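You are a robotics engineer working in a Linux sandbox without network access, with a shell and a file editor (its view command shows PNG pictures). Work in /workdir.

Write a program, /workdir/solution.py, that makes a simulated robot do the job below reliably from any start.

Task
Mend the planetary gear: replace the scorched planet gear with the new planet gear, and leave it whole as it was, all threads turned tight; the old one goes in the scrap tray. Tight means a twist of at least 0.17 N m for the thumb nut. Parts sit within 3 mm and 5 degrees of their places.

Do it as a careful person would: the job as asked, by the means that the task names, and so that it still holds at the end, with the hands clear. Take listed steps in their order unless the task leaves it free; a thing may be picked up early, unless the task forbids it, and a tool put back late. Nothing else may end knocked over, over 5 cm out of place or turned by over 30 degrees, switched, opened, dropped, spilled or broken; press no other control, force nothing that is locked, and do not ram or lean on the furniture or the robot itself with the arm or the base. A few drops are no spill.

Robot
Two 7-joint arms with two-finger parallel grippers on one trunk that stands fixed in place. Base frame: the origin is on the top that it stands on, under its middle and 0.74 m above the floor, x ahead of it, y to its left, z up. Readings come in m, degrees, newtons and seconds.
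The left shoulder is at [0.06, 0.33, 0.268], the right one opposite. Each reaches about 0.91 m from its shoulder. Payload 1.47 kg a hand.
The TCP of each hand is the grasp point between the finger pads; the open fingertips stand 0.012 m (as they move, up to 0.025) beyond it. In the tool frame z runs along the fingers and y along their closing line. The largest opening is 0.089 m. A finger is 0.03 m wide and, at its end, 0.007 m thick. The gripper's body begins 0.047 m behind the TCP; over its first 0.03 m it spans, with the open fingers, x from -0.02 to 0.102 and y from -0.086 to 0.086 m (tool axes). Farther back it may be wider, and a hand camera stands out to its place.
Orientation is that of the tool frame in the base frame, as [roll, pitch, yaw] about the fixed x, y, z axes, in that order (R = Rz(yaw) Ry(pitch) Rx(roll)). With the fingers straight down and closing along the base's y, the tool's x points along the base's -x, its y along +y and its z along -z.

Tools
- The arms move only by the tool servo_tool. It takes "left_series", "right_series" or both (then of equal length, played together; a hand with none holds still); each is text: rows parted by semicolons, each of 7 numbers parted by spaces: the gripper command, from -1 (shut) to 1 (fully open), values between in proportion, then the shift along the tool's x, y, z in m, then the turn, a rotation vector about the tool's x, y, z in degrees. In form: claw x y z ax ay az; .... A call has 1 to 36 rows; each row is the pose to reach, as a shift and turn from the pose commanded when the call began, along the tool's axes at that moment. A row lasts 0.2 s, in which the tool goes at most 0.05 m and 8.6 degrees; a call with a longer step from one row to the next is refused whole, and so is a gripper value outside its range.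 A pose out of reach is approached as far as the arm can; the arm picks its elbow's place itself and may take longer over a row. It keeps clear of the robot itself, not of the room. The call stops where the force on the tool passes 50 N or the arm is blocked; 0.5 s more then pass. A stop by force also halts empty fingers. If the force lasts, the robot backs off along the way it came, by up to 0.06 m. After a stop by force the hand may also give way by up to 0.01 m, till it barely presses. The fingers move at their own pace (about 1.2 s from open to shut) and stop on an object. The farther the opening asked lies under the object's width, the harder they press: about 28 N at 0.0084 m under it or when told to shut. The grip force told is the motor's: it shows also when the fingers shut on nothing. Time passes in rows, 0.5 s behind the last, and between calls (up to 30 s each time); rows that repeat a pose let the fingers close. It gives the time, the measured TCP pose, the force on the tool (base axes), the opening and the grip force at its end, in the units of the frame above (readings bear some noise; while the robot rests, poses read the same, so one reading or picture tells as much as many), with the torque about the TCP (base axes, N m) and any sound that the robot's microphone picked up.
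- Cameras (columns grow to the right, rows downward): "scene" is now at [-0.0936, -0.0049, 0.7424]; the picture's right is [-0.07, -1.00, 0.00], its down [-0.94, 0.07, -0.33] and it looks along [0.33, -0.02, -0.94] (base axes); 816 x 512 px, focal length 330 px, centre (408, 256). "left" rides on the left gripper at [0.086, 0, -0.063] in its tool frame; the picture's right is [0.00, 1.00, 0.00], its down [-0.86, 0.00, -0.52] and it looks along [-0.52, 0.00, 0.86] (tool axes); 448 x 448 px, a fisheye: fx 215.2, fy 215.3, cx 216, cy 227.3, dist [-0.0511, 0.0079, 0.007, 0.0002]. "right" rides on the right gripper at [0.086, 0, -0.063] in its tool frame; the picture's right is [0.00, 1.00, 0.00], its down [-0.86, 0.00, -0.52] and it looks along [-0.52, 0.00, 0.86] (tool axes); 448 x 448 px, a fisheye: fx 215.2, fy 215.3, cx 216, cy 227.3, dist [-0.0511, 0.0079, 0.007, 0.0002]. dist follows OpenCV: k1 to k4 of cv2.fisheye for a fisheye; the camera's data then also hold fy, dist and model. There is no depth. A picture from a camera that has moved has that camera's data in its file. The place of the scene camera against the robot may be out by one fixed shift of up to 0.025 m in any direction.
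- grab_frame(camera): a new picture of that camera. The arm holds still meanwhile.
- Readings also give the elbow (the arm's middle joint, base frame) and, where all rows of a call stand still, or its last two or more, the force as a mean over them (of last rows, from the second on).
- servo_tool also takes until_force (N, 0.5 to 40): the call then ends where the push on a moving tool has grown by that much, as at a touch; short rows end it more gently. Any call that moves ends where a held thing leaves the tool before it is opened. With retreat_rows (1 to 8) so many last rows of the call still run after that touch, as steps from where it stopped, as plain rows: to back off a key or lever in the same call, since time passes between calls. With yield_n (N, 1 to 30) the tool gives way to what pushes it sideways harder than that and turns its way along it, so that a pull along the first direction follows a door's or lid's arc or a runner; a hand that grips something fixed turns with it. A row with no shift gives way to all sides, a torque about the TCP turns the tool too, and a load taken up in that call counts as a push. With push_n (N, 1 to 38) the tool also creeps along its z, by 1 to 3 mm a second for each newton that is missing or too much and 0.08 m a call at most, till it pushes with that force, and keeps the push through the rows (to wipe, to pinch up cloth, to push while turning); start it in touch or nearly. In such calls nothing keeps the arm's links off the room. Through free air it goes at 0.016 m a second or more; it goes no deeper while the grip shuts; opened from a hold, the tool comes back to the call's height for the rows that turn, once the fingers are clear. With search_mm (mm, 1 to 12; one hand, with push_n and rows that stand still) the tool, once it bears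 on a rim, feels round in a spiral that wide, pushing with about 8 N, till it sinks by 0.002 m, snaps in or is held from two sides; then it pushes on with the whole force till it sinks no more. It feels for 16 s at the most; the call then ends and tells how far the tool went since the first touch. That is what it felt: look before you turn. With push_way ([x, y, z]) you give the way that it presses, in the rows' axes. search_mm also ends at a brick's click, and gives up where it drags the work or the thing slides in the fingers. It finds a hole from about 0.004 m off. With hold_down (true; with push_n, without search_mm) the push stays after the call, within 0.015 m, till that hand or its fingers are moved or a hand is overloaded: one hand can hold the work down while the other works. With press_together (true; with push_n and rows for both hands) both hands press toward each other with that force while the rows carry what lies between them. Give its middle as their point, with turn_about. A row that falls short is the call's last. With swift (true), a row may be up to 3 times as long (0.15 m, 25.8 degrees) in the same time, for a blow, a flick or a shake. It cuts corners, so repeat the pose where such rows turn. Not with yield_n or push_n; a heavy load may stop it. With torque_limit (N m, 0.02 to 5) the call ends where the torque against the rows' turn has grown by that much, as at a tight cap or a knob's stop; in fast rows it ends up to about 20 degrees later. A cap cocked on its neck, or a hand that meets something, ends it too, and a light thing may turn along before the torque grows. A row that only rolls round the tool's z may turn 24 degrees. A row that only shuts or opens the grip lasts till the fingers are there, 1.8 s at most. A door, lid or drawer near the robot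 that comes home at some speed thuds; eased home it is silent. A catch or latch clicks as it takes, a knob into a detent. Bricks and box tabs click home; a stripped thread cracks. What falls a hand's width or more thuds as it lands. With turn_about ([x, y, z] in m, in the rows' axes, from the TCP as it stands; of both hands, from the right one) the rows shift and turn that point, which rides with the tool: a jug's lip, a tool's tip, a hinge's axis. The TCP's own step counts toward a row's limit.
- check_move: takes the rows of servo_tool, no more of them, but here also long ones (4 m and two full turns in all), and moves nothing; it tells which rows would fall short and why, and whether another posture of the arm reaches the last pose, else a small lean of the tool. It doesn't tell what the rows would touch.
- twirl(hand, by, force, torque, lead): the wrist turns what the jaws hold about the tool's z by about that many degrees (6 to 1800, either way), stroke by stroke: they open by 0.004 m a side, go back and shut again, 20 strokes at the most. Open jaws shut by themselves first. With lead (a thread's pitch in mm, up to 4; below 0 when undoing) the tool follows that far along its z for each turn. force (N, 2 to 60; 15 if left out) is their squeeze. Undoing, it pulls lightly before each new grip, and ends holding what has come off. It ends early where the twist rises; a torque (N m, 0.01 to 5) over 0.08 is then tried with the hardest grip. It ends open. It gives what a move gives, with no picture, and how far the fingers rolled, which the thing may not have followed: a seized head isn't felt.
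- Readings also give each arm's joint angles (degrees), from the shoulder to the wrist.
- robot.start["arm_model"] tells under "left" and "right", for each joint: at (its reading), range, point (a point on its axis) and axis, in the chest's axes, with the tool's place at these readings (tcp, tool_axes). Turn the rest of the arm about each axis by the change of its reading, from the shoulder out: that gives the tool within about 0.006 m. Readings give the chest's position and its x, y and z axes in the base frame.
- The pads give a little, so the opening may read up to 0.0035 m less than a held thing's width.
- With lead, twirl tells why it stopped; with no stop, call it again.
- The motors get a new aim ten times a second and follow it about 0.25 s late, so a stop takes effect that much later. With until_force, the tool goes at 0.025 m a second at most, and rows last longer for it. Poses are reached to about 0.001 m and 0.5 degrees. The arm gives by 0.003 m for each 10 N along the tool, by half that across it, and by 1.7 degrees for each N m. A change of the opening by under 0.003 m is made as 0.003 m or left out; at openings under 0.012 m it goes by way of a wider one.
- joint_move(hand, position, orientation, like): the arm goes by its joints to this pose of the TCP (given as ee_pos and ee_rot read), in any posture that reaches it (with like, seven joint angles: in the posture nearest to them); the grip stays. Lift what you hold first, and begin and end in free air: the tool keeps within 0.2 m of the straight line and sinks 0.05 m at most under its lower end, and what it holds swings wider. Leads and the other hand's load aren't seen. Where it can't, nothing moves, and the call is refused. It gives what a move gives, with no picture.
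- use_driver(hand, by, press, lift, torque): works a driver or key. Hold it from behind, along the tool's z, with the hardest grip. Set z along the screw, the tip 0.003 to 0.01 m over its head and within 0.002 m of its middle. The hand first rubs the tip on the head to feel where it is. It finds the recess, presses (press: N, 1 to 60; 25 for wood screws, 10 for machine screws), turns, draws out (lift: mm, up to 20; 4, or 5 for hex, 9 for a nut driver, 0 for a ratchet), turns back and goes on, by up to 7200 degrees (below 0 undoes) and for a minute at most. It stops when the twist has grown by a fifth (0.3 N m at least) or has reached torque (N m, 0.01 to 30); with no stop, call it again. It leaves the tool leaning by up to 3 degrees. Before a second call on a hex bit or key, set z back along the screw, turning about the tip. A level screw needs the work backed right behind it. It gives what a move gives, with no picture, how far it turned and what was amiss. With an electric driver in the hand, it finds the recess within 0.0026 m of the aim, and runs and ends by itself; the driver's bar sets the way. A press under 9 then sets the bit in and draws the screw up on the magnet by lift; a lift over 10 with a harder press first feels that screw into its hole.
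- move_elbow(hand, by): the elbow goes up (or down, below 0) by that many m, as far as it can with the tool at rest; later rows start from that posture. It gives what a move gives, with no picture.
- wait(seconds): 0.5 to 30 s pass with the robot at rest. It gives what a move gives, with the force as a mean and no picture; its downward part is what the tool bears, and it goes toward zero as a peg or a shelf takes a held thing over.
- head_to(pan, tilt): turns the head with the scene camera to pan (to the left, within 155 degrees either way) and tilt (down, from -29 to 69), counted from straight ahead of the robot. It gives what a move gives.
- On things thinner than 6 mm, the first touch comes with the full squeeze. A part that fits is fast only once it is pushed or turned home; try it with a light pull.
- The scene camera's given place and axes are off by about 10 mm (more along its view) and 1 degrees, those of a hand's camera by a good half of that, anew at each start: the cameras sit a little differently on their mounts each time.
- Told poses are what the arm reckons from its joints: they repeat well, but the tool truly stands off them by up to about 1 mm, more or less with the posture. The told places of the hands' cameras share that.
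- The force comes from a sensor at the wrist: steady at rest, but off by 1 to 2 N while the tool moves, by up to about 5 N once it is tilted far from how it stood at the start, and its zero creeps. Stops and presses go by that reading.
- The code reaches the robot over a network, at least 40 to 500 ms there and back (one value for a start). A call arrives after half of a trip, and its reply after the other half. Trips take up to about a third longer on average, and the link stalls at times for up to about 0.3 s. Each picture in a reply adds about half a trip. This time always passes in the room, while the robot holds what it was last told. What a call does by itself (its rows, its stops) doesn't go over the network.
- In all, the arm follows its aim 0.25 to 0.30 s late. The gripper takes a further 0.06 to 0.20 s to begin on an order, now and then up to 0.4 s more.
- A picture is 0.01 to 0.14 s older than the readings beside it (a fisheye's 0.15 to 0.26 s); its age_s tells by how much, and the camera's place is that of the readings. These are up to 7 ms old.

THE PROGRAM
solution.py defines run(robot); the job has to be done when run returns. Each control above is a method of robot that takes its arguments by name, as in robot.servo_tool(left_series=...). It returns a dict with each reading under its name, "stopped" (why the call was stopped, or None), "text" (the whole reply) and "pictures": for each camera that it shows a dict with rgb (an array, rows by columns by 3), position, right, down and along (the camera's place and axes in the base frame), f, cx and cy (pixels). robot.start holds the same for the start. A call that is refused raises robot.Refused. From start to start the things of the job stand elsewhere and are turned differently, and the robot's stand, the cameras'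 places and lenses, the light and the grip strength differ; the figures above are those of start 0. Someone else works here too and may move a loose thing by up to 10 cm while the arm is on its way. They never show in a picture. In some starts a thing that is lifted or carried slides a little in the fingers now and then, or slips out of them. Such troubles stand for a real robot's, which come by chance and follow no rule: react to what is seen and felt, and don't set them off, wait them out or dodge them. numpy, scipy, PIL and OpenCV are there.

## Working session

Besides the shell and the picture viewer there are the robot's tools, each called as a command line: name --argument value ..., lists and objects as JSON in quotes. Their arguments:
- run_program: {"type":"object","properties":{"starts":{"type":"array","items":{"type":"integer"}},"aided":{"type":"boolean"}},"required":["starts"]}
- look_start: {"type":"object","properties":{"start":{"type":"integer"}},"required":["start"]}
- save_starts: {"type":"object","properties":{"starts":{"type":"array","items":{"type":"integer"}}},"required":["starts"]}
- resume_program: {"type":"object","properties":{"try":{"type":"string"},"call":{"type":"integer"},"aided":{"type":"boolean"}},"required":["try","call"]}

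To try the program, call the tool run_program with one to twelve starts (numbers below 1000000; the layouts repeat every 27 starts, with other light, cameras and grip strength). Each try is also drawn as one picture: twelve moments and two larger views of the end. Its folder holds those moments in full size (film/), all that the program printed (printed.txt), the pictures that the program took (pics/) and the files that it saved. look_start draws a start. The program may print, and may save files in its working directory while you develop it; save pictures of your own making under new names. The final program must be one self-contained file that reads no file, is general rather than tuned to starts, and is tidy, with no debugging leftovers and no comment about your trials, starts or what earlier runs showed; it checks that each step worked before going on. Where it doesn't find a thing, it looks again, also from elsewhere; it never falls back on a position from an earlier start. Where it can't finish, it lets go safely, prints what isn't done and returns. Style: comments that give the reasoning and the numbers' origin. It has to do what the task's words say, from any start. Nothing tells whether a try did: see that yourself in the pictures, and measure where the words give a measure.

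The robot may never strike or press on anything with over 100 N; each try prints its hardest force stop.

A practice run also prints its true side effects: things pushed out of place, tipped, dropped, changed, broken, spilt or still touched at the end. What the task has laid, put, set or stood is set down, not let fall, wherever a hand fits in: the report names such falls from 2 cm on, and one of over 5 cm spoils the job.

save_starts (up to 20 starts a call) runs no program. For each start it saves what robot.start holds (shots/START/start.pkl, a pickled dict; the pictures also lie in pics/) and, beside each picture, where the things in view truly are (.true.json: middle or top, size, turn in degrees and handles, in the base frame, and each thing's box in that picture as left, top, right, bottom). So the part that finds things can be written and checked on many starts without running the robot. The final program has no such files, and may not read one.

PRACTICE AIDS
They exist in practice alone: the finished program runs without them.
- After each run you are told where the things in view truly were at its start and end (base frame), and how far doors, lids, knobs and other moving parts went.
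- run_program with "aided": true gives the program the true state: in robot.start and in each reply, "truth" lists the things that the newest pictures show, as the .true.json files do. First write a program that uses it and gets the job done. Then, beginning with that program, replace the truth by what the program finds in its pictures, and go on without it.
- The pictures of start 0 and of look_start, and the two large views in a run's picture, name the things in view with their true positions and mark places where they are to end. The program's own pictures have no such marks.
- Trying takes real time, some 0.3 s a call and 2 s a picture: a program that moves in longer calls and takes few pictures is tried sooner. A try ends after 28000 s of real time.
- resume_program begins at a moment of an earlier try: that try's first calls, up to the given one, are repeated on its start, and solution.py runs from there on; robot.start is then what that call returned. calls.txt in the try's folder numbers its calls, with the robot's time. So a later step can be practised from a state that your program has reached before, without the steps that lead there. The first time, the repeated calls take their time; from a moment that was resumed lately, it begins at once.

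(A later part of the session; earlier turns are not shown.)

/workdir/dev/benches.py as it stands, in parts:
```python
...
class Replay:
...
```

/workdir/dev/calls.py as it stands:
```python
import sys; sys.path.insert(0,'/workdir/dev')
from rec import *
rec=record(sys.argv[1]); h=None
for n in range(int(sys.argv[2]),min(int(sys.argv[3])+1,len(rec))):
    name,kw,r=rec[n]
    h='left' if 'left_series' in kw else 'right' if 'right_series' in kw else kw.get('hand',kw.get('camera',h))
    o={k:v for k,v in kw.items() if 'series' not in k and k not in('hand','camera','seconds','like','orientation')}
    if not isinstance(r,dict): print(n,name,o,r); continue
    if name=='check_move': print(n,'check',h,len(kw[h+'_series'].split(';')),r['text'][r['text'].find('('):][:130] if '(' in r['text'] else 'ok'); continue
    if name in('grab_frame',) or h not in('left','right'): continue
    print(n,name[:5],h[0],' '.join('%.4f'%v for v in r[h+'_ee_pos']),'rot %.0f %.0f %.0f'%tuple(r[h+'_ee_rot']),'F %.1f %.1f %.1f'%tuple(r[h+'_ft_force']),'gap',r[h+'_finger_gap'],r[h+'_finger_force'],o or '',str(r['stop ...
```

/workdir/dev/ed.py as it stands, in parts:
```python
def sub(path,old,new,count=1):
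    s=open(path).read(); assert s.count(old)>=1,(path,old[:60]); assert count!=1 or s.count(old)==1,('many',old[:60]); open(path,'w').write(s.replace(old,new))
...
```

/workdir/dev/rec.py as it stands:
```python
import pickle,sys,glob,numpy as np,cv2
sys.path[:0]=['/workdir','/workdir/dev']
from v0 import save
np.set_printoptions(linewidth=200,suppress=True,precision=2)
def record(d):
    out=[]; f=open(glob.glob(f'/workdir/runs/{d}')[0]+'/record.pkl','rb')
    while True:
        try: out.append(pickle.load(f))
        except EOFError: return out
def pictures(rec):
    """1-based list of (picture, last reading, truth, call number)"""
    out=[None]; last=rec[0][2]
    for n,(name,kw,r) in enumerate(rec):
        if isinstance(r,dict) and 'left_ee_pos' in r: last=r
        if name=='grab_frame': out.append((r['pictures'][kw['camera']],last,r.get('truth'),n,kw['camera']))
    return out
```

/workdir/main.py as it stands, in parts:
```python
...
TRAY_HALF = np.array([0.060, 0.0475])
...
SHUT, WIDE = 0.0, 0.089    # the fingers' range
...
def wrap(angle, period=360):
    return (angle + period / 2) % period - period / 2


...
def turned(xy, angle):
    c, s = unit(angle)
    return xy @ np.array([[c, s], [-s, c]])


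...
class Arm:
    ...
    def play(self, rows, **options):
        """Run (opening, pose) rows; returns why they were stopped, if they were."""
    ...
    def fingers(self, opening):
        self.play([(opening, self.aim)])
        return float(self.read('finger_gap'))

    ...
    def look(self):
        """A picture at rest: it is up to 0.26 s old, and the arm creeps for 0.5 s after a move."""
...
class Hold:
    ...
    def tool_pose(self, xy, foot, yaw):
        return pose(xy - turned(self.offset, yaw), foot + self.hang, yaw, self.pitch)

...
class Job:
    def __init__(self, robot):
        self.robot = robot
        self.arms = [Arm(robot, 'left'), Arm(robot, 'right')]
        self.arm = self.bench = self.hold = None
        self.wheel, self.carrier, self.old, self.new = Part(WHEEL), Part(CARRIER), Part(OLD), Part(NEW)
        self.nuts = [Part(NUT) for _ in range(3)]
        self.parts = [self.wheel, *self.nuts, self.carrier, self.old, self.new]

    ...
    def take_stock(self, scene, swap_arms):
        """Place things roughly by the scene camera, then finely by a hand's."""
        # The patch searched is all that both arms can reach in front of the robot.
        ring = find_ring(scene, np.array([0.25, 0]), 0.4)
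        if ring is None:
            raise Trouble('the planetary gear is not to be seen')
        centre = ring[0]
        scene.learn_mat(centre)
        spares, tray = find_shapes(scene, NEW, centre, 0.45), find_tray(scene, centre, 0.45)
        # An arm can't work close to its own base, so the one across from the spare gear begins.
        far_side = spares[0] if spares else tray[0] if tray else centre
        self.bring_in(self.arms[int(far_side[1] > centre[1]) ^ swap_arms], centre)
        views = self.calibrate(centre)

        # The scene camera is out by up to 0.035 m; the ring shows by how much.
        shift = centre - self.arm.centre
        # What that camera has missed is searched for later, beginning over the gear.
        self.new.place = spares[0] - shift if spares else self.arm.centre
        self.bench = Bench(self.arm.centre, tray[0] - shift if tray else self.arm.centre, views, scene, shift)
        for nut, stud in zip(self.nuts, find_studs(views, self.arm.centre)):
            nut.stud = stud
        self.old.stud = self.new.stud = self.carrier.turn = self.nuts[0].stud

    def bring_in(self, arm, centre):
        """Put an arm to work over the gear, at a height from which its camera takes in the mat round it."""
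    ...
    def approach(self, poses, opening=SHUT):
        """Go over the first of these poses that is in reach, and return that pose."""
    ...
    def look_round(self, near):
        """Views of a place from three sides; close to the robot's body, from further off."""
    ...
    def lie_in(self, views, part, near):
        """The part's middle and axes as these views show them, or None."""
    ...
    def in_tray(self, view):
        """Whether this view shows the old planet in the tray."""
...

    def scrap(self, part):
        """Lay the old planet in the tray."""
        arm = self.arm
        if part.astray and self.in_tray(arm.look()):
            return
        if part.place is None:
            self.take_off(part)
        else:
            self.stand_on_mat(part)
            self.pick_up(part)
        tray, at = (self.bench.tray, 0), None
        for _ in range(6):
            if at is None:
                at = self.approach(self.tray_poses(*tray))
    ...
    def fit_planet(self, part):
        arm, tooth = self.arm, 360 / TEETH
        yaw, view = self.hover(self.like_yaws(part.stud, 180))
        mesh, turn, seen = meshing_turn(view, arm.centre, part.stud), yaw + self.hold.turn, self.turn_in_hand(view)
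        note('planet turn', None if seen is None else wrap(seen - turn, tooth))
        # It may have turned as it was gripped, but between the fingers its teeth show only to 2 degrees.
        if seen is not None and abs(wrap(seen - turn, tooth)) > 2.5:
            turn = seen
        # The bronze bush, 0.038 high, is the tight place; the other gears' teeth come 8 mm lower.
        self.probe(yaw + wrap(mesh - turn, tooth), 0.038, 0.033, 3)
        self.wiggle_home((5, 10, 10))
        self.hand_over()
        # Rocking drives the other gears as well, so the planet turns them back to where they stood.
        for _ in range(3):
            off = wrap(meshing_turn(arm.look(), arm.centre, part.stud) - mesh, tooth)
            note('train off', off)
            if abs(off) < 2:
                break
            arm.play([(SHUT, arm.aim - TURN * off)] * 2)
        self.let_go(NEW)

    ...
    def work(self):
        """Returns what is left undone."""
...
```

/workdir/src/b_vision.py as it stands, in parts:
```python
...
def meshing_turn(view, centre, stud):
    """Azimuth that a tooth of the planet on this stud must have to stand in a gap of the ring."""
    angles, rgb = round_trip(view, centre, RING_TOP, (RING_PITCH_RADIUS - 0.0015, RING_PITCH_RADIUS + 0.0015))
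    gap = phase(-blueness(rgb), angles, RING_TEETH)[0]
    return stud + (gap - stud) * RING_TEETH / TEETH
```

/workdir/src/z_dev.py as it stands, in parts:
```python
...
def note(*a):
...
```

```bash
cd /workdir && python dev/calls.py 042_start90 224 240; cat /tmp/sheet.py; python /tmp/sheet.py 042_start90 /tmp/s90.png 28 29; grep -h "in tray" runs/0[234]*_start*/log.txt | awk '{print $NF}' | sort -n | tr '\n' ' '; echo; grep -l "MISHAP scorched" runs/*/log.txt
```

```text
224 servo l 0.1322 -0.0043 0.0764 rot 180 0 60 F 0.1 -0.8 0.1 gap 0.034 0.0  
225 servo l 0.1318 -0.0042 0.0567 rot -180 0 60 F 0.1 -0.5 0.2 gap 0.034 0.0 {'until_force': 4} 
226 servo l 0.1319 -0.0041 0.0566 rot 180 0 60 F 0.1 -0.5 0.2 gap 0.0235 27.7  
227 wait l 0.1319 -0.0042 0.0566 rot 180 0 60 F 0.1 -0.5 0.2 gap 0.0235 28.2  
229 servo l 0.1323 -0.0044 0.1021 rot 180 0 60 F 0.0 -0.7 -0.3 gap 0.0235 27.6 {'until_force': 10} 
230 check left 16 ok
231 servo l 0.0389 -0.1754 0.0783 rot -180 0 2 F 0.3 -0.4 0.0 gap 0.0 20.3  in row 15 (left hand): the held thing left the tool; the comma
232 servo l 0.0387 -0.1752 0.0784 rot -180 0 2 F 0.1 -0.5 0.2 gap 0.034 0.0  
233 servo l 0.0389 -0.1753 0.1251 rot -180 0 2 F -0.3 -0.4 0.5 gap 0.034 0.0  
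234 servo l 0.0390 -0.1755 0.1249 rot -180 0 2 F 0.1 -0.7 0.3 gap 0.034 0.1  
235 wait l 0.0390 -0.1754 0.1249 rot -180 0 2 F 0.0 -0.6 0.3 gap 0.034 0.1  
237 check left 8 ok
238 servo l 0.1747 -0.1174 0.1249 rot 180 0 0 F 0.0 -0.6 0.2 gap 0.0888 0.1  
239 wait l 0.1751 -0.1173 0.1250 rot 180 -0 0 F 0.3 -0.6 0.4 gap 0.0888 0.1  
import sys; sys.path.insert(0,'/workdir/dev')
from rec import *
rec=record(sys.argv[1]); P=pictures(rec); ims=[]
for i in map(int,sys.argv[3:]):
    im=np.ascontiguousarray(np.array(P[i][0]['rgb'])[20:340,64:384]); im=cv2.resize(im,None,fx=1.25,fy=1.25,interpolation=cv2.INTER_CUBIC)
    cv2.putText(im,'p%d'%i,(4,16),0,.6,(255,255,0),2); ims.append(im)
while len(ims)%4: ims.append(np.zeros_like(ims[0]))
cv2.imwrite(sys.argv[2],np.vstack([np.hstack(ims[k:k+4]) for k in range(0,len(ims),4)])[...,::-1])
0.0000 0.0000 0.0000 0.0000 0.0000 0.0000 0.0000 0.0000 0.0000 0.0000 0.0000 0.0000 0.0000 0.0000 0.0000 0.0000 0.0000 0.0000 0.0000 0.0000 0.0000 0.0000 0.0000 0.0000 0.0000 0.0000 0.0000 0.0000 0.0000 0.0000 0.0000 0.0000 0.0000 0.0000 0.0000 @in_tray @in_tray @in_tray @in_tray @in_tray @in_tray @in_tray @in_tray @in_tray @in_tray @in_tray @in_tray @in_tray @in_tray @in_tray @in_tray @in_tray @in_tray @in_tray @in_tray @in_tray @in_tray @in_tray @in_tray @in_tray @in_tray @in_tray @in_tray @in_tray @in_tray @in_tray @in_tray @in_tray @in_tray @in_tray @in_tray @in_tray @in_tray @in_tray @in_tray @scrap @scrap @scrap @scrap @scrap @scrap @scrap @scrap @scrap @scrap @scrap @scrap @scrap @scrap @scrap @scrap @scrap @scrap @scrap @scrap @scrap @scrap @scrap @scrap @scrap @scrap @scrap @scrap @scrap @scrap @scrap @scrap @scrap @scrap @scrap @scrap @scrap @scrap @scrap @scrap @scrap @scrap @scrap @scrap @scrap @scrap @scrap @scrap @scrap @scrap @scrap @scrap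 @scrap @scrap @scrap @scrap @scrap @scrap @scrap @scrap @scrap @scrap @scrap @scrap @scrap @scrap @scrap @scrap @scrap @scrap @scrap @scrap @scrap @scrap @scrap @scrap @search @search @search @take_stock @take_stock @take_stock @take_stock @take_stock @take_stock @take_stock @take_stock @take_stock @take_stock @take_stock @take_stock @take_stock @take_stock @take_stock @take_stock @take_stock @take_stock @take_stock @take_stock @take_stock @take_stock @take_stock @take_stock @take_stock @take_stock @take_stock @take_stock @take_stock @take_stock @take_stock @take_stock @take_stock @take_stock @take_stock @take_stock @take_stock @take_stock @take_stock @take_stock 0.0048 0.1276 1.0494 1.0687 1.0687 1.0711 1.0855 1.0855 1.0855 1.0879 1.0927 1.0927 1.0951 1.0975 1.0975 1.0975 1.0975 1.0999 1.0999 1.1024 1.1024 1.1024 1.1048 1.1048 1.1072 1.1096 1.1096 1.1096 1.1120 1.1120 1.1120 1.1120 1.1144 1.1168 1.1192 1.1192 1.1216 1.1240 1.1240 1.1240 1.1264 1.1264 1.1264 1.1264 1.1264 1.1288 1.1288 1.1312 1.1336 1.1336 1.1385 1.1433 1.1457 1.1673 1.1673 1.1818 1.1962 1.1986 1.1986 1.2131 1.2131 1.2131 1.2155 1.2203 1.2203 1.2227 1.2275 1.2275 1.2275 1.2275 1.2347 1.2347 1.2347 1.2347 1.2347 1.2371 1.2395 1.2420 1.2420 1.2420 1.2468 1.2468 1.2468 1.2516 1.2516 1.2516 1.2564 1.2564 1.2564 1.2588 1.2636 1.2660 1.2684 1.2708 1.2732 1.2781 1.2781 1.2805 1.2829 1.2853 1.2877 1.2877 1.2877 1.2901 1.2925 1.2949 1.2997 1.2997 1.3069 1.3069 1.3238 
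runs/021_start13/log.txt
runs/021_start21/log.txt
runs/021_start22/log.txt
runs/023_start0/log.txt
runs/023_start13/log.txt
runs/023_start25/log.txt
runs/026_start0/log.txt
runs/026_start8/log.txt
runs/033_start20/log.txt
runs/033_start24/log.txt
runs/033_start8/log.txt
runs/042_start90/log.txt
```

View /tmp/s90.png

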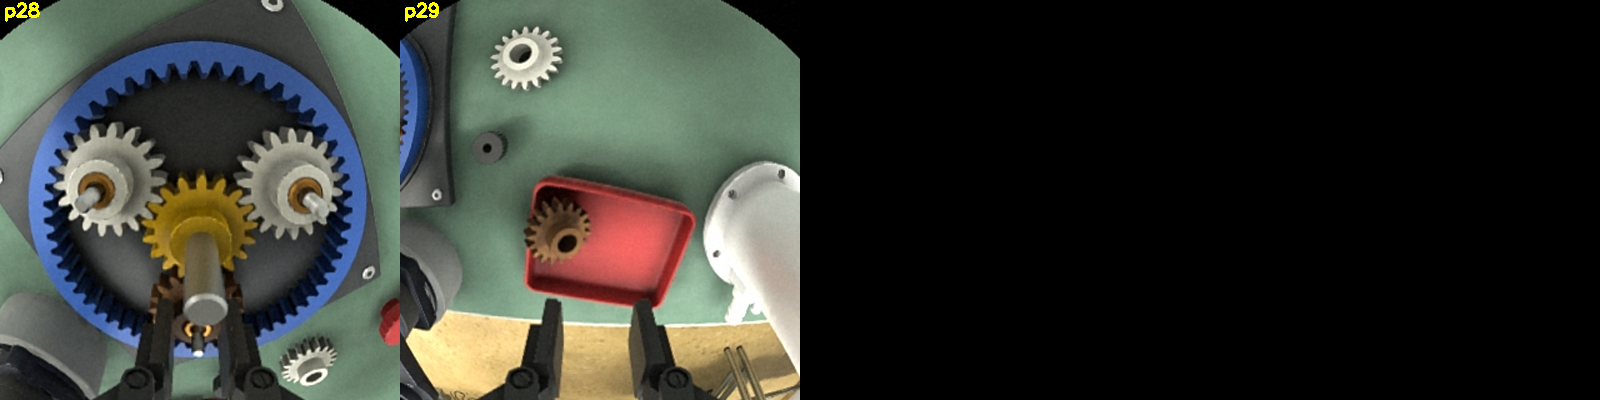

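```bash
cd /workdir && cat dev/ed.py dev/benches.py; grep -n -E "home|train|MISHAP|planet turn" runs/042_start91/log.txt | head -30
```

```text
def sub(path,old,new,count=1):
    s=open(path).read(); assert s.count(old)>=1,(path,old[:60]); assert count!=1 or s.count(old)==1,('many',old[:60]); open(path,'w').write(s.replace(old,new))
def between(path,a,b,new):
    s=open(path).read(); i=s.index(a); j=s.index(b,i+1); open(path,'w').write(s[:i]+new+s[j:])
A,B,C,D='src/a_head.py','src/b_vision.py','src/c_arm.py','src/d_job.py'
"""Replay the survey of recorded runs; cache the Bench's free grid."""
import sys,glob,pickle,os; sys.path[:0]=['/workdir','/workdir/dev']
import numpy as np
from rec import *
import main as M
M.note=lambda *a:None
class Stop(Exception): pass
class Replay:
    class Refused(Exception): pass
        s.f=open(path,'rb'); s.start=pickle.load(s.f)[2]
    def __getattr__(s,name):
        def call(**kw):
            n,k,r=pickle.load(s.f)
            if n!=name: raise Stop(n+'!='+name)
            if isinstance(r,str): raise s.Refused(r)
            return r
        return call
def job_of(d):
    j=M.Job(Replay(f'/workdir/runs/{d}/record.pkl')); j.survey(); return j
if __name__=='__main__':
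    out={}
    for p in sorted(glob.glob('/workdir/runs/0[23]*/record.pkl')):
        d=p.split('/')[-2]
        if int(d[:3])<27: continue
        try: j=job_of(d)
        except Exception as e: print(d,'skip',repr(e)[:60]); continue
        out[d]=j.bench; print(d,end=' ',flush=True)
    pickle.dump(out,open('/workdir/dev/benches.pkl','wb'))
    print(sorted({int(d.split('start')[1])%27 for d in out}))
167: 525s c256 p35 planet turn -2.3338
169: 536s c262 p35 home new planet 0 0.0043 F [0.60 0.1000 1.2]
170: 541s c264 p35 home new planet 5 0.0043 F [0.50 0.1000 1.4]
171: 545s c266 p35 home new planet 10 0.0043 F [-0.1000 0.50 1.5]
172: 549s c268 p35 home new planet 10 0.0043 F [0.0000 -0.1000 1.0]
173: 549s c268 p35 MISHAP new planet Trouble('the new planet does not go home')
197: 587s c296 p41 planet turn -2.1711
199: 599s c302 p41 home new planet 0 0.0001 F [0.70 0.4000 0.60]
200: 600s c304 p42 train off 0.1432
219: 643s c331 p46 home carrier 0 -0.0003 F [0.50 -0.3000 -0.2000]
```

```bash
cd /workdir && cat > /tmp/mesh.py <<'E'
import sys,glob; sys.path[:0]=['/workdir','/workdir/dev']
from benches import *
import multiprocessing as mp
def one(d):
    out=[]
    orig=M.meshing_turn
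    def hook(v,c,s):
        r=orig(v,c,s); out.append(r); return r
    M.meshing_turn=hook
    first=[]
    fs=M.find_studs
    def hook2(views,c):
        st=fs(views,c); first.extend(orig(v,c,st[0]) for v in views); return st
    M.find_studs=hook2
    j=M.Job(Replay(f'/workdir/runs/{d}/record.pkl'))
    import io,contextlib
    with contextlib.redirect_stdout(io.StringIO()): j.work()
    M.meshing_turn=orig; M.find_studs=fs
    if not out: return d+' none'
    return d+' survey '+' '.join('%.1f'%M.wrap(f-out[0],20) for f in first)+' | later '+' '.join('%.1f'%M.wrap(f-out[0],20) for f in out[1:])
if __name__=='__main__':
    ds=[p.split('/')[-2] for p in sorted(glob.glob('/workdir/runs/042*/record.pkl'))]
    with mp.Pool(4) as p:
        for r in p.imap(one,ds): print(r,flush=True)
E
nproc; time python /tmp/mesh.py
```

```text
2
042_start103 survey 0.1 0.2 -0.0 0.0 0.1 0.1 0.0 -0.0 0.0 0.1 0.1 | later -0.2
042_start80 survey 0.4 0.0 0.2 0.1 0.3 0.1 0.1 0.2 0.3 0.2 0.1 | later 0.7
042_start82 survey -0.0 -0.3 -0.1 -0.1 -0.4 -0.1 -0.2 -0.2 -0.1 -0.3 -0.1 | later 0.3
042_start84 survey -0.4 -0.5 -0.6 -0.5 -0.5 -0.5 -0.2 -0.6 -0.4 -0.5 -0.5 | later 0.3
042_start87 survey 0.1 0.2 0.0 -0.0 -0.0 -0.2 -0.1 0.1 -0.0 0.3 0.2 | later 0.5
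042_start88 survey 0.2 0.2 0.0 0.0 0.1 0.1 -0.0 0.5 -0.0 0.0 0.1 | later 0.3
042_start90 survey -0.2 -0.2 -0.3 -0.2 -0.3 -0.2 -0.4 -0.1 -0.3 -0.3 -0.1 | later -0.3
042_start91 survey -1.0 -1.1 -1.1 -1.2 -1.4 -1.2 -1.0 -1.1 -1.2 -1.3 -1.5 | later -5.8 -5.7
042_start92 survey 0.2 0.2 0.4 0.1 0.2 0.1 0.2 0.1 0.1 0.4 0.1 | later -0.0
042_start93 survey -0.5 -0.6 -0.3 -0.7 -0.6 -0.5 -0.4 -0.7 -0.5 -0.7 -0.5 | later 0.5
real	1m56.099s
user	3m42.177s
sys	0m1.716s
```

```bash
cd /workdir && cat > /tmp/e.py <<'E'
import sys; sys.path.insert(0,'dev')
from ed import *
sub(D,"""        self.arm = self.bench = self.hold = None
""","""        self.arm = self.bench = self.hold = None
        self.mesh = None  # how the gears stood at first, as the turn of the scorched planet
        self.falls_in = 0  # how often that planet has been found fallen into the tray
""")
sub(D,"""        self.old.stud = self.new.stud = self.carrier.turn = self.nuts[0].stud
""","""        self.old.stud = self.new.stud = self.carrier.turn = self.nuts[0].stud
        self.mesh = meshing_turn(views[0], self.arm.centre, self.old.stud)
""")
sub(D,"off = wrap(meshing_turn(arm.look(), arm.centre, part.stud) - mesh, tooth)","off = wrap(meshing_turn(arm.look(), arm.centre, part.stud) - self.mesh, tooth)")
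sub(D,'''    def scrap(self, part):
        """Lay the old planet in the tray."""
        arm = self.arm
        if part.astray and self.in_tray(arm.look()):
            return
''','''    def has_fallen_in(self, part):
        """Whether the old planet has slipped into the tray and may stay as it lies.

        One that leans on the rim is laid in anew, unless three tries have not got it out.
        """
        views = self.look_round(part.place)
        if not any(map(self.in_tray, views)):
            return False
        self.falls_in += 1
        lie = self.lie_in(views, part, self.bench.tray)
        note('fallen in', lie)
        # Flat on the floor its middle is 0.016 high, and on the rim 0.024 or more.
        return lie is None or lie[0][2] < 0.021 or self.falls_in > 3

    def scrap(self, part):
        """Lay the old planet in the tray."""
        arm = self.arm
        if part.astray and self.has_fallen_in(part):
            return
''')
E
python /tmp/e.py && sh build.sh && cat build.sh && ls dev; cat dev/inj*.py | head -80
```

```text
cat src/a_head.py src/b_vision.py src/c_arm.py src/d_job.py > main.py
cat main.py src/z_dev.py > solution.py
python -c "import ast;ast.parse(open('solution.py').read())"
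arm.py
base.py
benches.pkl
benches.py
cal0.py
cal1.py
cal2.py
calls.py
cmp.py
drop_test.py
drop_test2.py
ed.py
events.py
fallen.py
final.py
inj.sh
inj_turn.py
inject.py
lie.py
lie_test.py
lies.py
m0.py
m1.py
m2.py
m3.py
m4.py
margins.py
mont.py
mounts.pkl
neg.py
pic.py
reachshow.py
rec.py
rsum.sh
samples.pkl
samples.py
show_s.py
ssum.py
stress.py
stress.sh
sum.sh
toss.py
toss.sh
trays.py
tsum.sh
v0.py
views.py
wheels.py


# dev only: set the planet on with a wrong turn, and skip nuts and wheel
_probe, _fit, _n = Job.probe, Job.fit, [0]
def _bad_probe(self, yaw, *a):
    if self.hold.part.kind is NEW:
        yaw += ERRS[int(abs(self.robot.start['pictures']['scene']['position'][0]) * 1e7) % len(ERRS)]
        note('INJECT turn', yaw)
    return _probe(self, yaw, *a)
Job.probe = _bad_probe
Job.fit = lambda self, part: None if part.kind in (NUT, WHEEL) else _fit(self, part)


# dev only: let go of the load in mid-carry, to practise getting it back
_follow, _init = Arm.follow, Job.__init__
_J = {}
def _new_init(self, robot):
    _init(self, robot)
    _J.update(job=self, rng=np.random.default_rng(SEED + int(abs(robot.start['pictures']['scene']['position'][0]) * 1e7) % 100000), count={})
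def _new_follow(self, path, opening=None):
    job, rng = _J['job'], _J['rng']
    if job.hold is not None and len(path) > 6 and length(path[-1][:2] - path[0][:2]) > 0.03:
        name = job.hold.part.kind.name
        if _J['count'].get(name, 0) < DROPS.get(name, 0) and rng.random() < CHANCE:
            _J['count'][name] = _J['count'].get(name, 0) + 1
            k = int(rng.integers(1, len(path) - 2))
            first = max(k - 8, 0)
            _follow(self, path[:first], opening)
            wide = float(self.read('finger_gap')) + 0.008
            note('INJECT', name, k, len(path), path[k])
            self.play([(SHUT, at) for at in path[first:k]] + [(wide, at) for at in path[k:k + 3]] + [(wide, path[k + 2])])
            self.fingers(SHUT)
            return _follow(self, path[k + 2:], opening)
    return _follow(self, path, opening)
Arm.follow, Job.__init__ = _new_follow, _new_init
_retrieve_note = Job.locate
def _locate(self, part):
    names = {WHEEL: 'hand wheel', NUT: 'thumb nut', CARRIER: 'planet carrier', OLD: 'scorched planet gear', NEW: 'planet gear'}
    try:
        return _retrieve_note(self, part)
    finally:
        others = [m for k, m in self.others(part) if k is part.kind]
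        note('TRUE', [(np.array(t['centre']), t['tilt']) for t in self.arm.reply.get('truth', []) if t['name'] == names[part.kind]
                      and all(length(np.array(t['centre']) - o) > 0.006 for o in others)])
Job.locate = _locate
_fit = Job.fit
def _short_fit(self, part):
    if part.kind.name not in SKIP:
        _fit(self, part)
Job.fit = _short_fit
```

```bash
cd /workdir && cat dev/inj.sh; cat > dev/inj_tray.py <<'E'


# dev only: let the scorched planet fall near the tray's rim; skip the fitting
_tray_poses, _approach, _T = Job.tray_poses, Job.approach, {}
def _new_tray_poses(self, centre, turn):
    if 'done' not in _T and turn != 0:
        _T['done'] = 1
        rng = np.random.default_rng(int(abs(self.robot.start['pictures']['scene']['position'][0]) * 1e7) % 100000)
        for _ in range(20):
            k = int(rng.integers(2))
            local = rng.uniform(-1, 1, 2) * (TRAY_HALF - 0.025)
            local[k] = rng.choice([-1, 1]) * (TRAY_HALF[k] - rng.uniform(0.008, 0.02))
            try:
                self.approach([self.hold.tool_pose(centre + turned(local, turn), 0.034, self.arm.aim[3])])
            except OutOfReach:
                continue
            note('INJECT', local)
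            self.arm.play([(0.04, self.arm.aim)])
            self.arm.fingers(SHUT)
    return _tray_poses(self, centre, turn)
Job.tray_poses = _new_tray_poses
Job.fit = lambda self, part: None
E
cat main.py src/z_dev.py dev/inj_tray.py > solution.py; cat dev/rsum.sh
```

```text
#!/bin/sh
# usage: inj.sh 'SEED=..; CHANCE=..; DROPS={..}; SKIP=(..)'
sh build.sh; (cat main.py; echo; echo "$1"; cat dev/inject.py src/z_dev.py) > solution.py; python -c "import ast;ast.parse(open('solution.py').read())"
#!/bin/sh
for d in runs/$1; do echo "== $d"; grep -E "INJECT|MISHAP|CRASH|REFUSED|STOPPED|moved|FALLEN|TRUE|grip \[|thud$2" $d/log.txt | grep -v -E "torque (against|grew)" | sed -E 's/0\.([0-9]{3})[0-9]/.\1/g' | cut -c1-150 | head -${3:-60}; done
```

run_program --starts '[90,1,3,5,7,11,14,17]'

```text
start 90: the program ran to its end; ended at 513 s after 248 calls; force stops 0; side effects: none; picture: runs/043_start90/film.png
truly, at the start (base frame, m): ring gear middle [0.155, 0.035, 0.022], turned 0.0 degrees; planet gear middle [0.2, 0.035, 0.026], turned 10.0 degrees; planet gear middle [0.133, 0.074, 0.026], turned 130.0 degrees; planet gear middle [0.177, -0.119, 0.012], turned -37.0 degrees; sun gear middle [0.155, 0.035, 0.045], turned 0.0 degrees; planet carrier middle [0.166, 0.035, 0.049], turned -90.0 degrees; thumb nut middle [0.2, 0.035, 0.056], turned -90.0 degrees; thumb nut middle [0.133, 0.074, 0.056], turned -90.0 degrees; thumb nut middle [0.132, -0.004, 0.056], turned -90.0 degrees; hand wheel middle [0.155, 0.035, 0.078], turned 0.0 degrees; scorched planet gear middle [0.132, -0.004, 0.026], turned -110.0 degrees; scrap top [0.033, -0.184, 0.004], turned -98.0 degrees; leaflet middle [0.459, -0.041, 0.133], turned -84.0 degrees
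truly, at the end (base frame, m): ring gear middle [0.155, 0.035, 0.022], turned 0.0 degrees; bronze bush middle [0.2, 0.035, 0.025], turned -90.0 degrees; planet gear middle [0.2, 0.035, 0.026], turned 10.0 degrees; planet gear middle [0.133, 0.074, 0.026], turned 129.0 degrees; bronze bush middle [0.132, -0.004, 0.026], turned -90.0 degrees; planet gear middle [0.177, -0.119, 0.012], turned -37.0 degrees; sun gear middle [0.155, 0.035, 0.045], turned -1.0 degrees; planet carrier middle [0.292, 0.235, 0.01], turned -45.0 degrees; thumb nut middle [0.291, -0.022, 0.011], turned -105.0 degrees; thumb nut middle [0.207, 0.175, 0.011], turned -29.0 degrees; thumb nut middle [0.111, -0.097, 0.011], turned -22.0 degrees; hand wheel middle [0.264, -0.113, 0.014], turned 0.0 degrees; scorched planet gear middle [0.026, -0.158, 0.016], turned 156.0 degrees; scrap top [0.033, -0.184, 0.004], turned -98.0 degrees; leaflet middle [0.418, -0.935, 0.133], turned -90.0 degrees; vacuum gauge middle [0.21, -0.81, 0.018], turned -90.0 degrees
The planetary gear is mended. Thumb nuts: 0.00 N m, 0.00 N m, 0.00 N m

start 1: the program ran to its end; ended at 648 s after 495 calls; force stops 0; side effects: none; picture: runs/043_start1/film.png
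truly, at the start (base frame, m): ring gear middle [0.145, 0.065, 0.022], turned -180.0 degrees; planet gear middle [0.1, 0.065, 0.026], turned -170.0 degrees; planet gear middle [0.168, 0.026, 0.026], turned -50.0 degrees; planet gear middle [0.2, 0.224, 0.012], turned -124.0 degrees; sun gear middle [0.145, 0.065, 0.045], turned -180.0 degrees; planet carrier middle [0.134, 0.065, 0.049], turned 90.0 degrees; thumb nut middle [0.1, 0.065, 0.056], turned 90.0 degrees; thumb nut middle [0.167, 0.026, 0.056], turned 90.0 degrees; thumb nut middle [0.168, 0.104, 0.056], turned 90.0 degrees; hand wheel middle [0.145, 0.065, 0.078], turned -180.0 degrees; scorched planet gear middle [0.167, 0.104, 0.026], turned 70.0 degrees; scrap top [0.22, 0.34, 0.004], turned 90.0 degrees; scrap tray middle [0.22, 0.34, 0.012], turned 90.0 degrees
truly, at the end (base frame, m): ring gear middle [0.145, 0.065, 0.022], turned -180.0 degrees; planet gear middle [0.1, 0.065, 0.026], turned -170.0 degrees; planet gear middle [0.167, 0.026, 0.026], turned -50.0 degrees; bronze bush middle [0.167, 0.104, 0.026], turned 92.0 degrees; planet gear middle [0.2, 0.224, 0.012], turned -124.0 degrees; sun gear middle [0.145, 0.065, 0.045], turned 179.0 degrees; planet carrier middle [0.28, -0.09, 0.01], turned 30.0 degrees; thumb nut middle [0.197, -0.075, 0.011], turned 149.0 degrees; thumb nut middle [0.286, -0.011, 0.011], turned 154.0 degrees; thumb nut middle [0.284, 0.137, 0.011], turned 62.0 degrees; hand wheel middle [0.297, 0.064, 0.014], turned 180.0 degrees; scorched planet gear middle [0.214, 0.331, 0.016], turned 12.0 degrees; scrap top [0.219, 0.34, 0.004], turned 90.0 degrees; robot chassis middle [0.152, -0.895, 0.03], turned 90.0 degrees; gripper plate middle [0.185, 0.84, 0.024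], turned 94.0 degrees; wheel middle [0.206, -0.76, 0.025], turned 180.0 degrees
The planetary gear is mended. Thumb nuts: 0.00 N m, 0.00 N m, 0.00 N m

start 3: the program ran to its end; ended at 753 s after 375 calls; force stops 1, the hardest at 65 N; side effects: none; picture: runs/043_start3/film.png
truly, at the start (base frame, m): ring gear middle [0.145, -0.035, 0.022], turned -180.0 degrees; planet gear middle [0.1, -0.035, 0.026], turned -170.0 degrees; planet gear middle [0.168, -0.074, 0.026], turned -50.0 degrees; planet gear middle [0.05, 0.123, 0.012], turned -21.0 degrees; sun gear middle [0.145, -0.035, 0.045], turned -180.0 degrees; planet carrier middle [0.134, -0.035, 0.049], turned 90.0 degrees; thumb nut middle [0.1, -0.035, 0.056], turned 90.0 degrees; thumb nut middle [0.167, -0.074, 0.056], turned 90.0 degrees; thumb nut middle [0.168, 0.004, 0.056], turned 90.0 degrees; hand wheel middle [0.145, -0.035, 0.078], turned -180.0 degrees; scorched planet gear middle [0.167, 0.004, 0.026], turned 70.0 degrees; scrap top [0.22, 0.24, 0.004], turned 90.0 degrees; scrap tray middle [0.22, 0.24, 0.012], turned 90.0 degrees
truly, at the end (base frame, m): ring gear middle [0.145, -0.035, 0.022], turned -180.0 degrees; planet gear middle [0.1, -0.035, 0.026], turned -170.0 degrees; planet gear middle [0.167, -0.074, 0.026], turned -50.0 degrees; bronze bush middle [0.167, 0.004, 0.026], turned 90.0 degrees; planet gear middle [0.05, 0.123, 0.012], turned -21.0 degrees; sun gear middle [0.145, -0.035, 0.045], turned 180.0 degrees; planet carrier middle [0.26, 0.124, 0.01], turned 31.0 degrees; thumb nut middle [0.153, 0.105, 0.011], turned 150.0 degrees; thumb nut middle [0.286, -0.111, 0.011], turned 151.0 degrees; thumb nut middle [0.285, 0.036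, 0.011], turned 62.0 degrees; hand wheel middle [0.298, -0.035, 0.014], turned -172.0 degrees; scorched planet gear middle [0.219, 0.242, 0.016], turned 65.0 degrees; scrap top [0.22, 0.242, 0.004], turned 91.0 degrees; wheel middle [0.206, -0.86, 0.025], turned 180.0 degrees; spacer middle [0.195, -0.79, 0.027], turned 90.0 degrees; wheel chock middle [0.205, -0.86, 0.004], turned 90.0 degrees
The planetary gear is mended. Thumb nuts: 0.00 N m, 0.00 N m, 0.00 N m

start 5: the program ran to its end; ended at 562 s after 254 calls; force stops 0; side effects: none; picture: runs/043_start5/film.png
truly, at the start (base frame, m): ring gear middle [0.145, -0.085, 0.022], turned -180.0 degrees; planet gear middle [0.1, -0.085, 0.026], turned -170.0 degrees; planet gear middle [0.168, -0.124, 0.026], turned -50.0 degrees; planet gear middle [0.18, 0.079, 0.012], turned 97.0 degrees; sun gear middle [0.145, -0.085, 0.045], turned -180.0 degrees; planet carrier middle [0.134, -0.085, 0.049], turned 90.0 degrees; thumb nut middle [0.1, -0.085, 0.056], turned 90.0 degrees; thumb nut middle [0.167, -0.124, 0.056], turned 90.0 degrees; thumb nut middle [0.168, -0.046, 0.056], turned 90.0 degrees; hand wheel middle [0.145, -0.085, 0.078], turned -180.0 degrees; scorched planet gear middle [0.167, -0.046, 0.026], turned 70.0 degrees; scrap top [0.22, 0.19, 0.004], turned 90.0 degrees; scrap tray middle [0.22, 0.19, 0.012], turned 90.0 degrees
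truly, at the end (base frame, m): ring gear middle [0.145, -0.085, 0.022], turned -180.0 degrees; planet gear middle [0.1, -0.085, 0.026], turned -170.0 degrees; planet gear middle [0.168, -0.124, 0.026], turned -51.0 degrees; bronze bush middle [0.167, -0.046, 0.026], turned 89.0 degrees; planet gear middle [0.18, 0.079, 0.012], turned 97.0 degrees; sun gear middle [0.145, -0.085, 0.045], turned -179.0 degrees; planet carrier middle [0.268, 0.057, 0.01], turned 150.0 degrees; thumb nut middle [0.284, -0.162, 0.011], turned 150.0 degrees; thumb nut middle [0.312, -0.222, 0.011], turned 61.0 degrees; thumb nut middle [0.289, -0.013, 0.011], turned 59.0 degrees; hand wheel middle [0.301, -0.085, 0.014], turned 90.0 degrees; scorched planet gear middle [0.238, 0.208, 0.016], turned 17.0 degrees; scrap top [0.22, 0.19, 0.004], turned 90.0 degrees; wheel middle [0.206, -0.91, 0.025], turned 180.0 degrees; spacer middle [0.195, -0.84, 0.027], turned 90.0 degrees; spacer middle [0.195, -0.8, 0.027], turned 90.0 degrees
The planetary gear is mended. Thumb nuts: 0.00 N m, 0.00 N m, 0.00 N m

start 7: the program ran to its end; ended at 642 s after 333 calls; force stops 0; side effects: none; picture: runs/043_start7/film.png
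truly, at the start (base frame, m): ring gear middle [0.145, -0.035, 0.022], turned -180.0 degrees; planet gear middle [0.1, -0.035, 0.026], turned -170.0 degrees; planet gear middle [0.168, -0.074, 0.026], turned -50.0 degrees; planet gear middle [0.07, 0.156, 0.012], turned -170.0 degrees; sun gear middle [0.145, -0.035, 0.045], turned -180.0 degrees; planet carrier middle [0.134, -0.035, 0.049], turned 90.0 degrees; thumb nut middle [0.1, -0.035, 0.056], turned 90.0 degrees; thumb nut middle [0.167, -0.074, 0.056], turned 90.0 degrees; thumb nut middle [0.168, 0.004, 0.056], turned 90.0 degrees; hand wheel middle [0.145, -0.035, 0.078], turned -180.0 degrees; scorched planet gear middle [0.167, 0.004, 0.026], turned 70.0 degrees; scrap top [0.288, 0.141, 0.004], turned 57.0 degrees; scrap tray middle [0.288, 0.141, 0.012], turned 57.0 degrees
truly, at the end (base frame, m): ring gear middle [0.145, -0.035, 0.022], turned -180.0 degrees; planet gear middle [0.1, -0.035, 0.026], turned -170.0 degrees; planet gear middle [0.167, -0.074, 0.026], turned -50.0 degrees; bronze bush middle [0.167, 0.004, 0.026], turned 90.0 degrees; planet gear middle [0.07, 0.156, 0.012], turned -170.0 degrees; sun gear middle [0.145, -0.035, 0.045], turned 180.0 degrees; planet carrier middle [0.283, -0.209, 0.01], turned 150.0 degrees; thumb nut middle [0.165, 0.105, 0.011], turned 151.0 degrees; thumb nut middle [0.284, -0.112, 0.011], turned 152.0 degrees; thumb nut middle [0.277, 0.03, 0.011], turned 83.0 degrees; hand wheel middle [0.297, -0.034, 0.014], turned -180.0 degrees; scorched planet gear middle [0.287, 0.142, 0.016], turned -42.0 degrees; scrap top [0.288, 0.141, 0.004], turned 57.0 degrees; wheel middle [0.206, -0.86, 0.025], turned 180.0 degrees; spacer middle [0.195, -0.79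, 0.027], turned 90.0 degrees; wheel chock middle [0.205, -0.86, 0.004], turned 90.0 degrees
The planetary gear is mended. Thumb nuts: 0.00 N m, 0.00 N m, 0.00 N m

start 11: the program ran to its end; ended at 659 s after 379 calls; force stops 0; side effects: none; picture: runs/043_start11/film.png
truly, at the start (base frame, m): ring gear middle [0.155, 0.035, 0.022], turned 0.0 degrees; planet gear middle [0.2, 0.035, 0.026], turned 10.0 degrees; planet gear middle [0.133, 0.074, 0.026], turned 130.0 degrees; planet gear middle [0.158, -0.159, 0.012], turned -86.0 degrees; sun gear middle [0.155, 0.035, 0.045], turned 0.0 degrees; planet carrier middle [0.166, 0.035, 0.049], turned -90.0 degrees; thumb nut middle [0.2, 0.035, 0.056], turned -90.0 degrees; thumb nut middle [0.133, 0.074, 0.056], turned -90.0 degrees; thumb nut middle [0.132, -0.004, 0.056], turned -90.0 degrees; hand wheel middle [0.155, 0.035, 0.078], turned 0.0 degrees; scorched planet gear middle [0.132, -0.004, 0.026], turned -110.0 degrees; scrap top [0.007, -0.138, 0.004], turned -97.0 degrees; leaflet middle [0.467, -0.005, 0.133], turned -102.0 degrees
truly, at the end (base frame, m): ring gear middle [0.155, 0.035, 0.022], turned 0.0 degrees; planet gear middle [0.2, 0.035, 0.026], turned 10.0 degrees; planet gear middle [0.133, 0.074, 0.026], turned 129.0 degrees; bronze bush middle [0.133, -0.004, 0.026], turned -89.0 degrees; planet gear middle [0.158, -0.159, 0.012], turned -86.0 degrees; sun gear middle [0.155, 0.035, 0.045], turned -1.0 degrees; planet carrier middle [0.223, 0.195, 0.01], turned -90.0 degrees; thumb nut middle [0.295, 0.058, 0.011], turned 44.0 degrees; thumb nut middle [0.283, 0.146, 0.011], turned -31.0 degrees; thumb nut middle [0.166, -0.093, 0.011], turned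 -98.0 degrees; hand wheel middle [0.239, -0.118, 0.014], turned 0.0 degrees; scorched planet gear middle [0.005, -0.137, 0.016], turned -79.0 degrees; scrap top [0.007, -0.139, 0.004], turned -97.0 degrees; leaflet middle [0.418, -0.935, 0.133], turned -90.0 degrees; vacuum gauge middle [0.21, -0.81, 0.018], turned -90.0 degrees; gauge stand middle [0.21, -0.81, 0.005], turned -90.0 degrees
The planetary gear is mended. Thumb nuts: 0.00 N m, 0.00 N m, 0.00 N m

start 14: the program ran to its end; ended at 914 s after 513 calls; force stops 0; side effects: none; picture: runs/043_start14/film.png
truly, at the start (base frame, m): ring gear middle [0.145, 0.065, 0.022], turned -180.0 degrees; planet gear middle [0.1, 0.065, 0.026], turned -170.0 degrees; planet gear middle [0.168, 0.026, 0.026], turned -50.0 degrees; planet gear middle [0.283, 0.182, 0.012], turned -72.0 degrees; sun gear middle [0.145, 0.065, 0.045], turned -180.0 degrees; planet carrier middle [0.134, 0.065, 0.049], turned 90.0 degrees; thumb nut middle [0.1, 0.065, 0.056], turned 90.0 degrees; thumb nut middle [0.167, 0.026, 0.056], turned 90.0 degrees; thumb nut middle [0.168, 0.104, 0.056], turned 90.0 degrees; hand wheel middle [0.145, 0.065, 0.078], turned -180.0 degrees; scorched planet gear middle [0.167, 0.104, 0.026], turned 70.0 degrees; scrap top [0.22, 0.34, 0.004], turned 90.0 degrees; scrap tray middle [0.22, 0.34, 0.012], turned 90.0 degrees
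truly, at the end (base frame, m): ring gear middle [0.145, 0.065, 0.022], turned -180.0 degrees; planet gear middle [0.1, 0.065, 0.026], turned -170.0 degrees; planet gear middle [0.167, 0.026, 0.026], turned -50.0 degrees; bronze bush middle [0.167, 0.104, 0.026], turned 91.0 degrees; planet gear middle [0.283, 0.182, 0.012], turned -72.0 degrees; sun gear middle [0.145, 0.065, 0.045], turned 180.0 degrees; planet carrier middle [0.276, -0.105, 0.01], turned 150.0 degrees; thumb nut middle [0.192, -0.075, 0.011], turned 151.0 degrees; thumb nut middle [0.284, -0.008, 0.011], turned 152.0 degrees; thumb nut middle [0.272, 0.121, 0.011], turned 75.0 degrees; hand wheel middle [0.297, 0.065, 0.014], turned -180.0 degrees; scorched planet gear middle [0.226, 0.341, 0.016], turned -44.0 degrees; scrap top [0.22, 0.34, 0.004], turned 90.0 degrees; robot chassis middle [0.152, -0.895, 0.03], turned 90.0 degrees; vacuum gauge middle [0.09, 0.91, 0.018], turned 90.0 degrees; gripper plate middle [0.185, 0.84, 0.024], turned 94.0 degrees
The planetary gear is mended. Thumb nuts: 0.00 N m, 0.00 N m, 0.00 N m

start 17: the program ran to its end; ended at 533 s after 253 calls; force stops 0; side effects: none; picture: runs/043_start17/film.png
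truly, at the start (base frame, m): ring gear middle [0.155, 0.035, 0.022], turned 0.0 degrees; planet gear middle [0.2, 0.035, 0.026], turned 10.0 degrees; planet gear middle [0.133, 0.074, 0.026], turned 130.0 degrees; planet gear middle [0.149, -0.116, 0.012], turned 21.0 degrees; sun gear middle [0.155, 0.035, 0.045], turned 0.0 degrees; planet carrier middle [0.166, 0.035, 0.049], turned -90.0 degrees; thumb nut middle [0.2, 0.035, 0.056], turned -90.0 degrees; thumb nut middle [0.133, 0.074, 0.056], turned -90.0 degrees; thumb nut middle [0.132, -0.004, 0.056], turned -90.0 degrees; hand wheel middle [0.155, 0.035, 0.078], turned 0.0 degrees; scorched planet gear middle [0.132, -0.004, 0.026], turned -110.0 degrees; scrap top [0.042, -0.148, 0.004], turned 97.0 degrees; leaflet middle [0.445, 0.158, 0.133], turned -71.0 degrees
truly, at the end (base frame, m): ring gear middle [0.155, 0.035, 0.022], turned 0.0 degrees; bronze bush middle [0.2, 0.035, 0.025], turned -90.0 degrees; planet gear middle [0.2, 0.035, 0.026], turned 10.0 degrees; planet gear middle [0.133, 0.074, 0.026], turned 130.0 degrees; bronze bush middle [0.133, -0.004, 0.026], turned -89.0 degrees; planet gear middle [0.149, -0.116, 0.012], turned 21.0 degrees; sun gear middle [0.155, 0.035, 0.045], turned 0.0 degrees; planet carrier middle [0.351, -0.108, 0.01], turned -158.0 degrees; thumb nut middle [0.294, 0.034, 0.011], turned -96.0 degrees; thumb nut middle [0.188, 0.175, 0.011], turned -28.0 degrees; thumb nut middle [0.291, -0.03, 0.011], turned -30.0 degrees; hand wheel middle [0.255, -0.117, 0.014], turned 0.0 degrees; scorched planet gear middle [0.025, -0.134, 0.016], turned -32.0 degrees; scrap top [0.04, -0.148, 0.004], turned 97.0 degrees; leaflet middle [0.418, -0.935, 0.133], turned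 -90.0 degrees; vacuum gauge middle [0.21, -0.81, 0.018], turned -90.0 degrees
The planetary gear is mended. Thumb nuts: 0.00 N m, 0.00 N m, 0.00 N m
```

```bash
cd /workdir && sh dev/rsum.sh '043_*' '|fallen in|EDGE' 22
```

```text
== runs/043_start1
 493s c267 p29 INJECT [-.051 -.019]
 496s c269 p29 MISHAP scorched planet Astray('the fingers are empty')
 498s c271 p29 EDGE [.235 .288 .109 .000 -.200 .000]
 516s c292 p32 fallen in ([.236 .304 .026], [0.94 -.328 .049 .280 0.87 .411 -.178 -.374 0.91])
 536s c311 p35 FALLEN scorched planet [.236 .305 .025] [.049 .411 0.91]
 549s c365 p35 grip [.235 .307 .035 -78.8 -12.0 .000] .026 [-.002 .000] -35.4265 .047
 554s c366 p35 MISHAP scorched planet Trouble('the hand met something on its way down')
 572s c391 p38 fallen in ([.236 .305 .024], [0.98 -.215 .011 .192 0.89 .409 -.098 -.397 0.91])
 598s c417 p41 FALLEN scorched planet [.236 .305 .026] [.016 .422 0.91]
 612s c464 p41 grip [.235 .306 .039 -78.8 -12.0 .000] .027 [-.004 .000] -36.3923 .047
 618s c466 p41 MISHAP scorched planet Trouble('the hand met something on its way down')
 635s c490 p44 fallen in ([.212 .331 .014], [0.98 .173 .000 -.173 0.98 -.087 -.015 .085 1.00])
 640s c492 p44 EDGE [.226 .245 .173 80.0 .000 -.100]
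== runs/043_start11
 466s c230 p29 INJECT [-.051 -.006]
 469s c232 p29 MISHAP scorched planet Astray('the fingers are empty')
 489s c253 p32 fallen in ([.006 -.171 .022], [0.98 -.077 .168 .000 0.91 .413 -.185 -.406 0.89])
 512s c272 p35 FALLEN scorched planet [.007 -.173 .024] [.088 .333 0.94]
 522s c279 p35 grip [.009 -.163 .052 -101.2 .000 .000] .042 [-.000 -.000] -2.140 .024
 542s c292 p36 MISHAP scorched planet Astray('the scorched planet is not seen to stand where it was put')
 574s c320 p42 FALLEN scorched planet [.108 -.092 .011] [.000 .000 1.0]
 582s c322 p42 grip [.108 -.092 .037 -11.2 .000 .000] .038 [.000 .000] .000 .024
 627s c359 p49 MISHAP scorched planet Astray('the fingers are empty')
 643s c374 p52 fallen in ([.005 -.134 .012], [0.99 -.087 .087 .087 1.00 .003 -.087 .003 1.00])
 649s c376 p52 EDGE [.004 -.139 .242 79.9 .200 .100]
== runs/043_start14
 563s c251 p29 INJECT [-.016 -.036]
 566s c253 p29 MISHAP scorched planet Astray('the fingers are empty')
 573s c257 p29 EDGE [.252 .324 .251 -44.0 .000 -.100]
 575s c259 p29 EDGE [.263 .310 .276 -44.0 -.100 .100]
 578s c261 p29 EDGE [.271 .297 .299 -44.0 -.100 -.000]
 581s c263 p29 EDGE [.281 .282 .322 -44.0 -.100 .100]
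 584s c265 p29 EDGE [.288 .266 .345 -44.3 -.100 .200]
 587s c267 p29 EDGE [.296 .251 .364 -44.3 -.100 .200]
 619s c298 p32 fallen in ([.237 .324 .024], [0.95 -.023 -.308 .030 1.00 .017 .307 -.025 0.95])
 651s c332 p35 FALLEN scorched planet [.237 .325 .024] [-.376 -.005 0.93]
 667s c355 p35 grip [.236 .324 .037 11.2 -12.0 .000] .027 [-.003 .000] -33.7652 .047
 692s c367 p36 MISHAP scorched planet Astray('the scorched planet is not seen to stand where it was put')
 733s c394 p42 FALLEN scorched planet [.217 .200 .010] [.000 .000 1.0]
 741s c396 p42 grip [.217 .200 .036 .000 .000 .000] .038 [.000 .000] .000 .024
 876s c493 p56 EDGE [.228 .341 .136 -.000 -11.9 -0.80]
 879s c495 p56 EDGE [.239 .328 .195 -.200 -12.1 -0.60]
 883s c497 p56 EDGE [.248 .315 .224 -.100 -12.0 -0.50]
 886s c499 p56 EDGE [.257 .302 .252 .000 -11.9 -0.50]
 890s c501 p56 EDGE [.267 .288 .275 .000 -11.9 -.400]
 893s c503 p56 EDGE [.276 .273 .298 .100 -11.8 -0.50]
 896s c505 p56 EDGE [.283 .257 .322 .000 -11.6 -.300]
 898s c507 p56 EDGE [.290 .242 .342 -.000 -11.6 -.300]
== runs/043_start17
 500s c233 p29 INJECT [.001 -.038]
 503s c235 p29 MISHAP scorched planet Astray('the fingers are empty')
 520s c250 p32 fallen in ([.022 -.134 .014], [-0.52 0.83 -.224 0.85 0.53 .006 .124 -.187 -0.97])
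== runs/043_start3
 480s c208 p25 STOPPED servo_tool stopped in row 4 (right hand): the force on the tool passed its limit at 65 N (the readings are from after the stop)
 480s c208 p25 MISHAP carrier Astray('the fingers are empty')
 498s c223 p28 FALLEN carrier [.144 -.034 .048] [-.087 -.086 0.99]
 559s c258 p33 INJECT [.006 -.028]
 562s c260 p33 MISHAP scorched planet Astray('the fingers are empty')
 582s c275 p36 fallen in ([.237 .245 .024], [0.95 .023 -.308 -.030 1.00 -.017 .307 .025 0.95])
 604s c288 p39 FALLEN scorched planet [.237 .245 .024] [-.389 -.017 0.92]
 610s c290 p39 grip [.227 .244 .052 .000 .000 .000] .042 [-.001 .000] -22.9504 .024
 623s c296 p39 STOPPED servo_tool stopped in row 10 (right hand): the held thing left the tool; the commanded pose is now the measured one
 623s c296 p39 MISHAP scorched planet Astray('the fingers are empty')
 661s c324 p45 FALLEN scorched planet [.246 .151 .016] [.026 -.084 1.00]
 670s c326 p45 grip [.248 .146 .044 -67.5 -12.0 .000] .040 [-.002 .000] -6.9466 .024
== runs/043_start5
 528s c234 p29 INJECT [.017 -.033]
 531s c236 p29 MISHAP scorched planet Astray('the fingers are empty')
 551s c251 p32 fallen in ([.237 .208 .014], [1.00 .003 .087 .003 1.00 -.087 -.087 .087 0.99])
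== runs/043_start7
 504s c238 p29 INJECT [.048 -.007]
 507s c240 p29 MISHAP scorched planet Astray('the fingers are empty')
 525s c255 p32 fallen in ([.307 .165 .024], [0.97 -.152 -.208 .074 0.94 -.338 .247 .311 0.92])
 544s c267 p35 FALLEN scorched planet [.307 .165 .024] [-.208 -.338 0.92]
 549s c269 p35 grip [.303 .156 .052 67.5 38.0 .000] .043 [-.002 -.000] 14.8094 .024
 612s c313 p43 EDGE [.284 .140 .270 .000 .300 .100]
 615s c315 p43 EDGE [.287 .121 .299 .100 .200 0.60]
 617s c317 p43 EDGE [.287 .101 .323 .000 .300 0.70]
 619s c319 p43 EDGE [.290 .095 .329 .000 .300 0.70]
 621s c321 p43 EDGE [.293 .089 .335 .000 0.80 1.3]
 623s c323 p43 EDGE [.295 .084 .338 .000 0.80 1.2]
 625s c325 p43 EDGE [.297 .078 .344 .000 0.80 1.2]
 627s c327 p43 EDGE [.299 .073 .348 .000 0.80 1.2]
== runs/043_start90
 479s c228 p29 INJECT [.029 .039]
 482s c230 p29 MISHAP scorched planet Astray('the fingers are empty')
 499s c245 p32 fallen in ([.025 -.158 .014], [1.00 .087 .003 -.086 0.99 -.087 -.011 .086 1.00])
```

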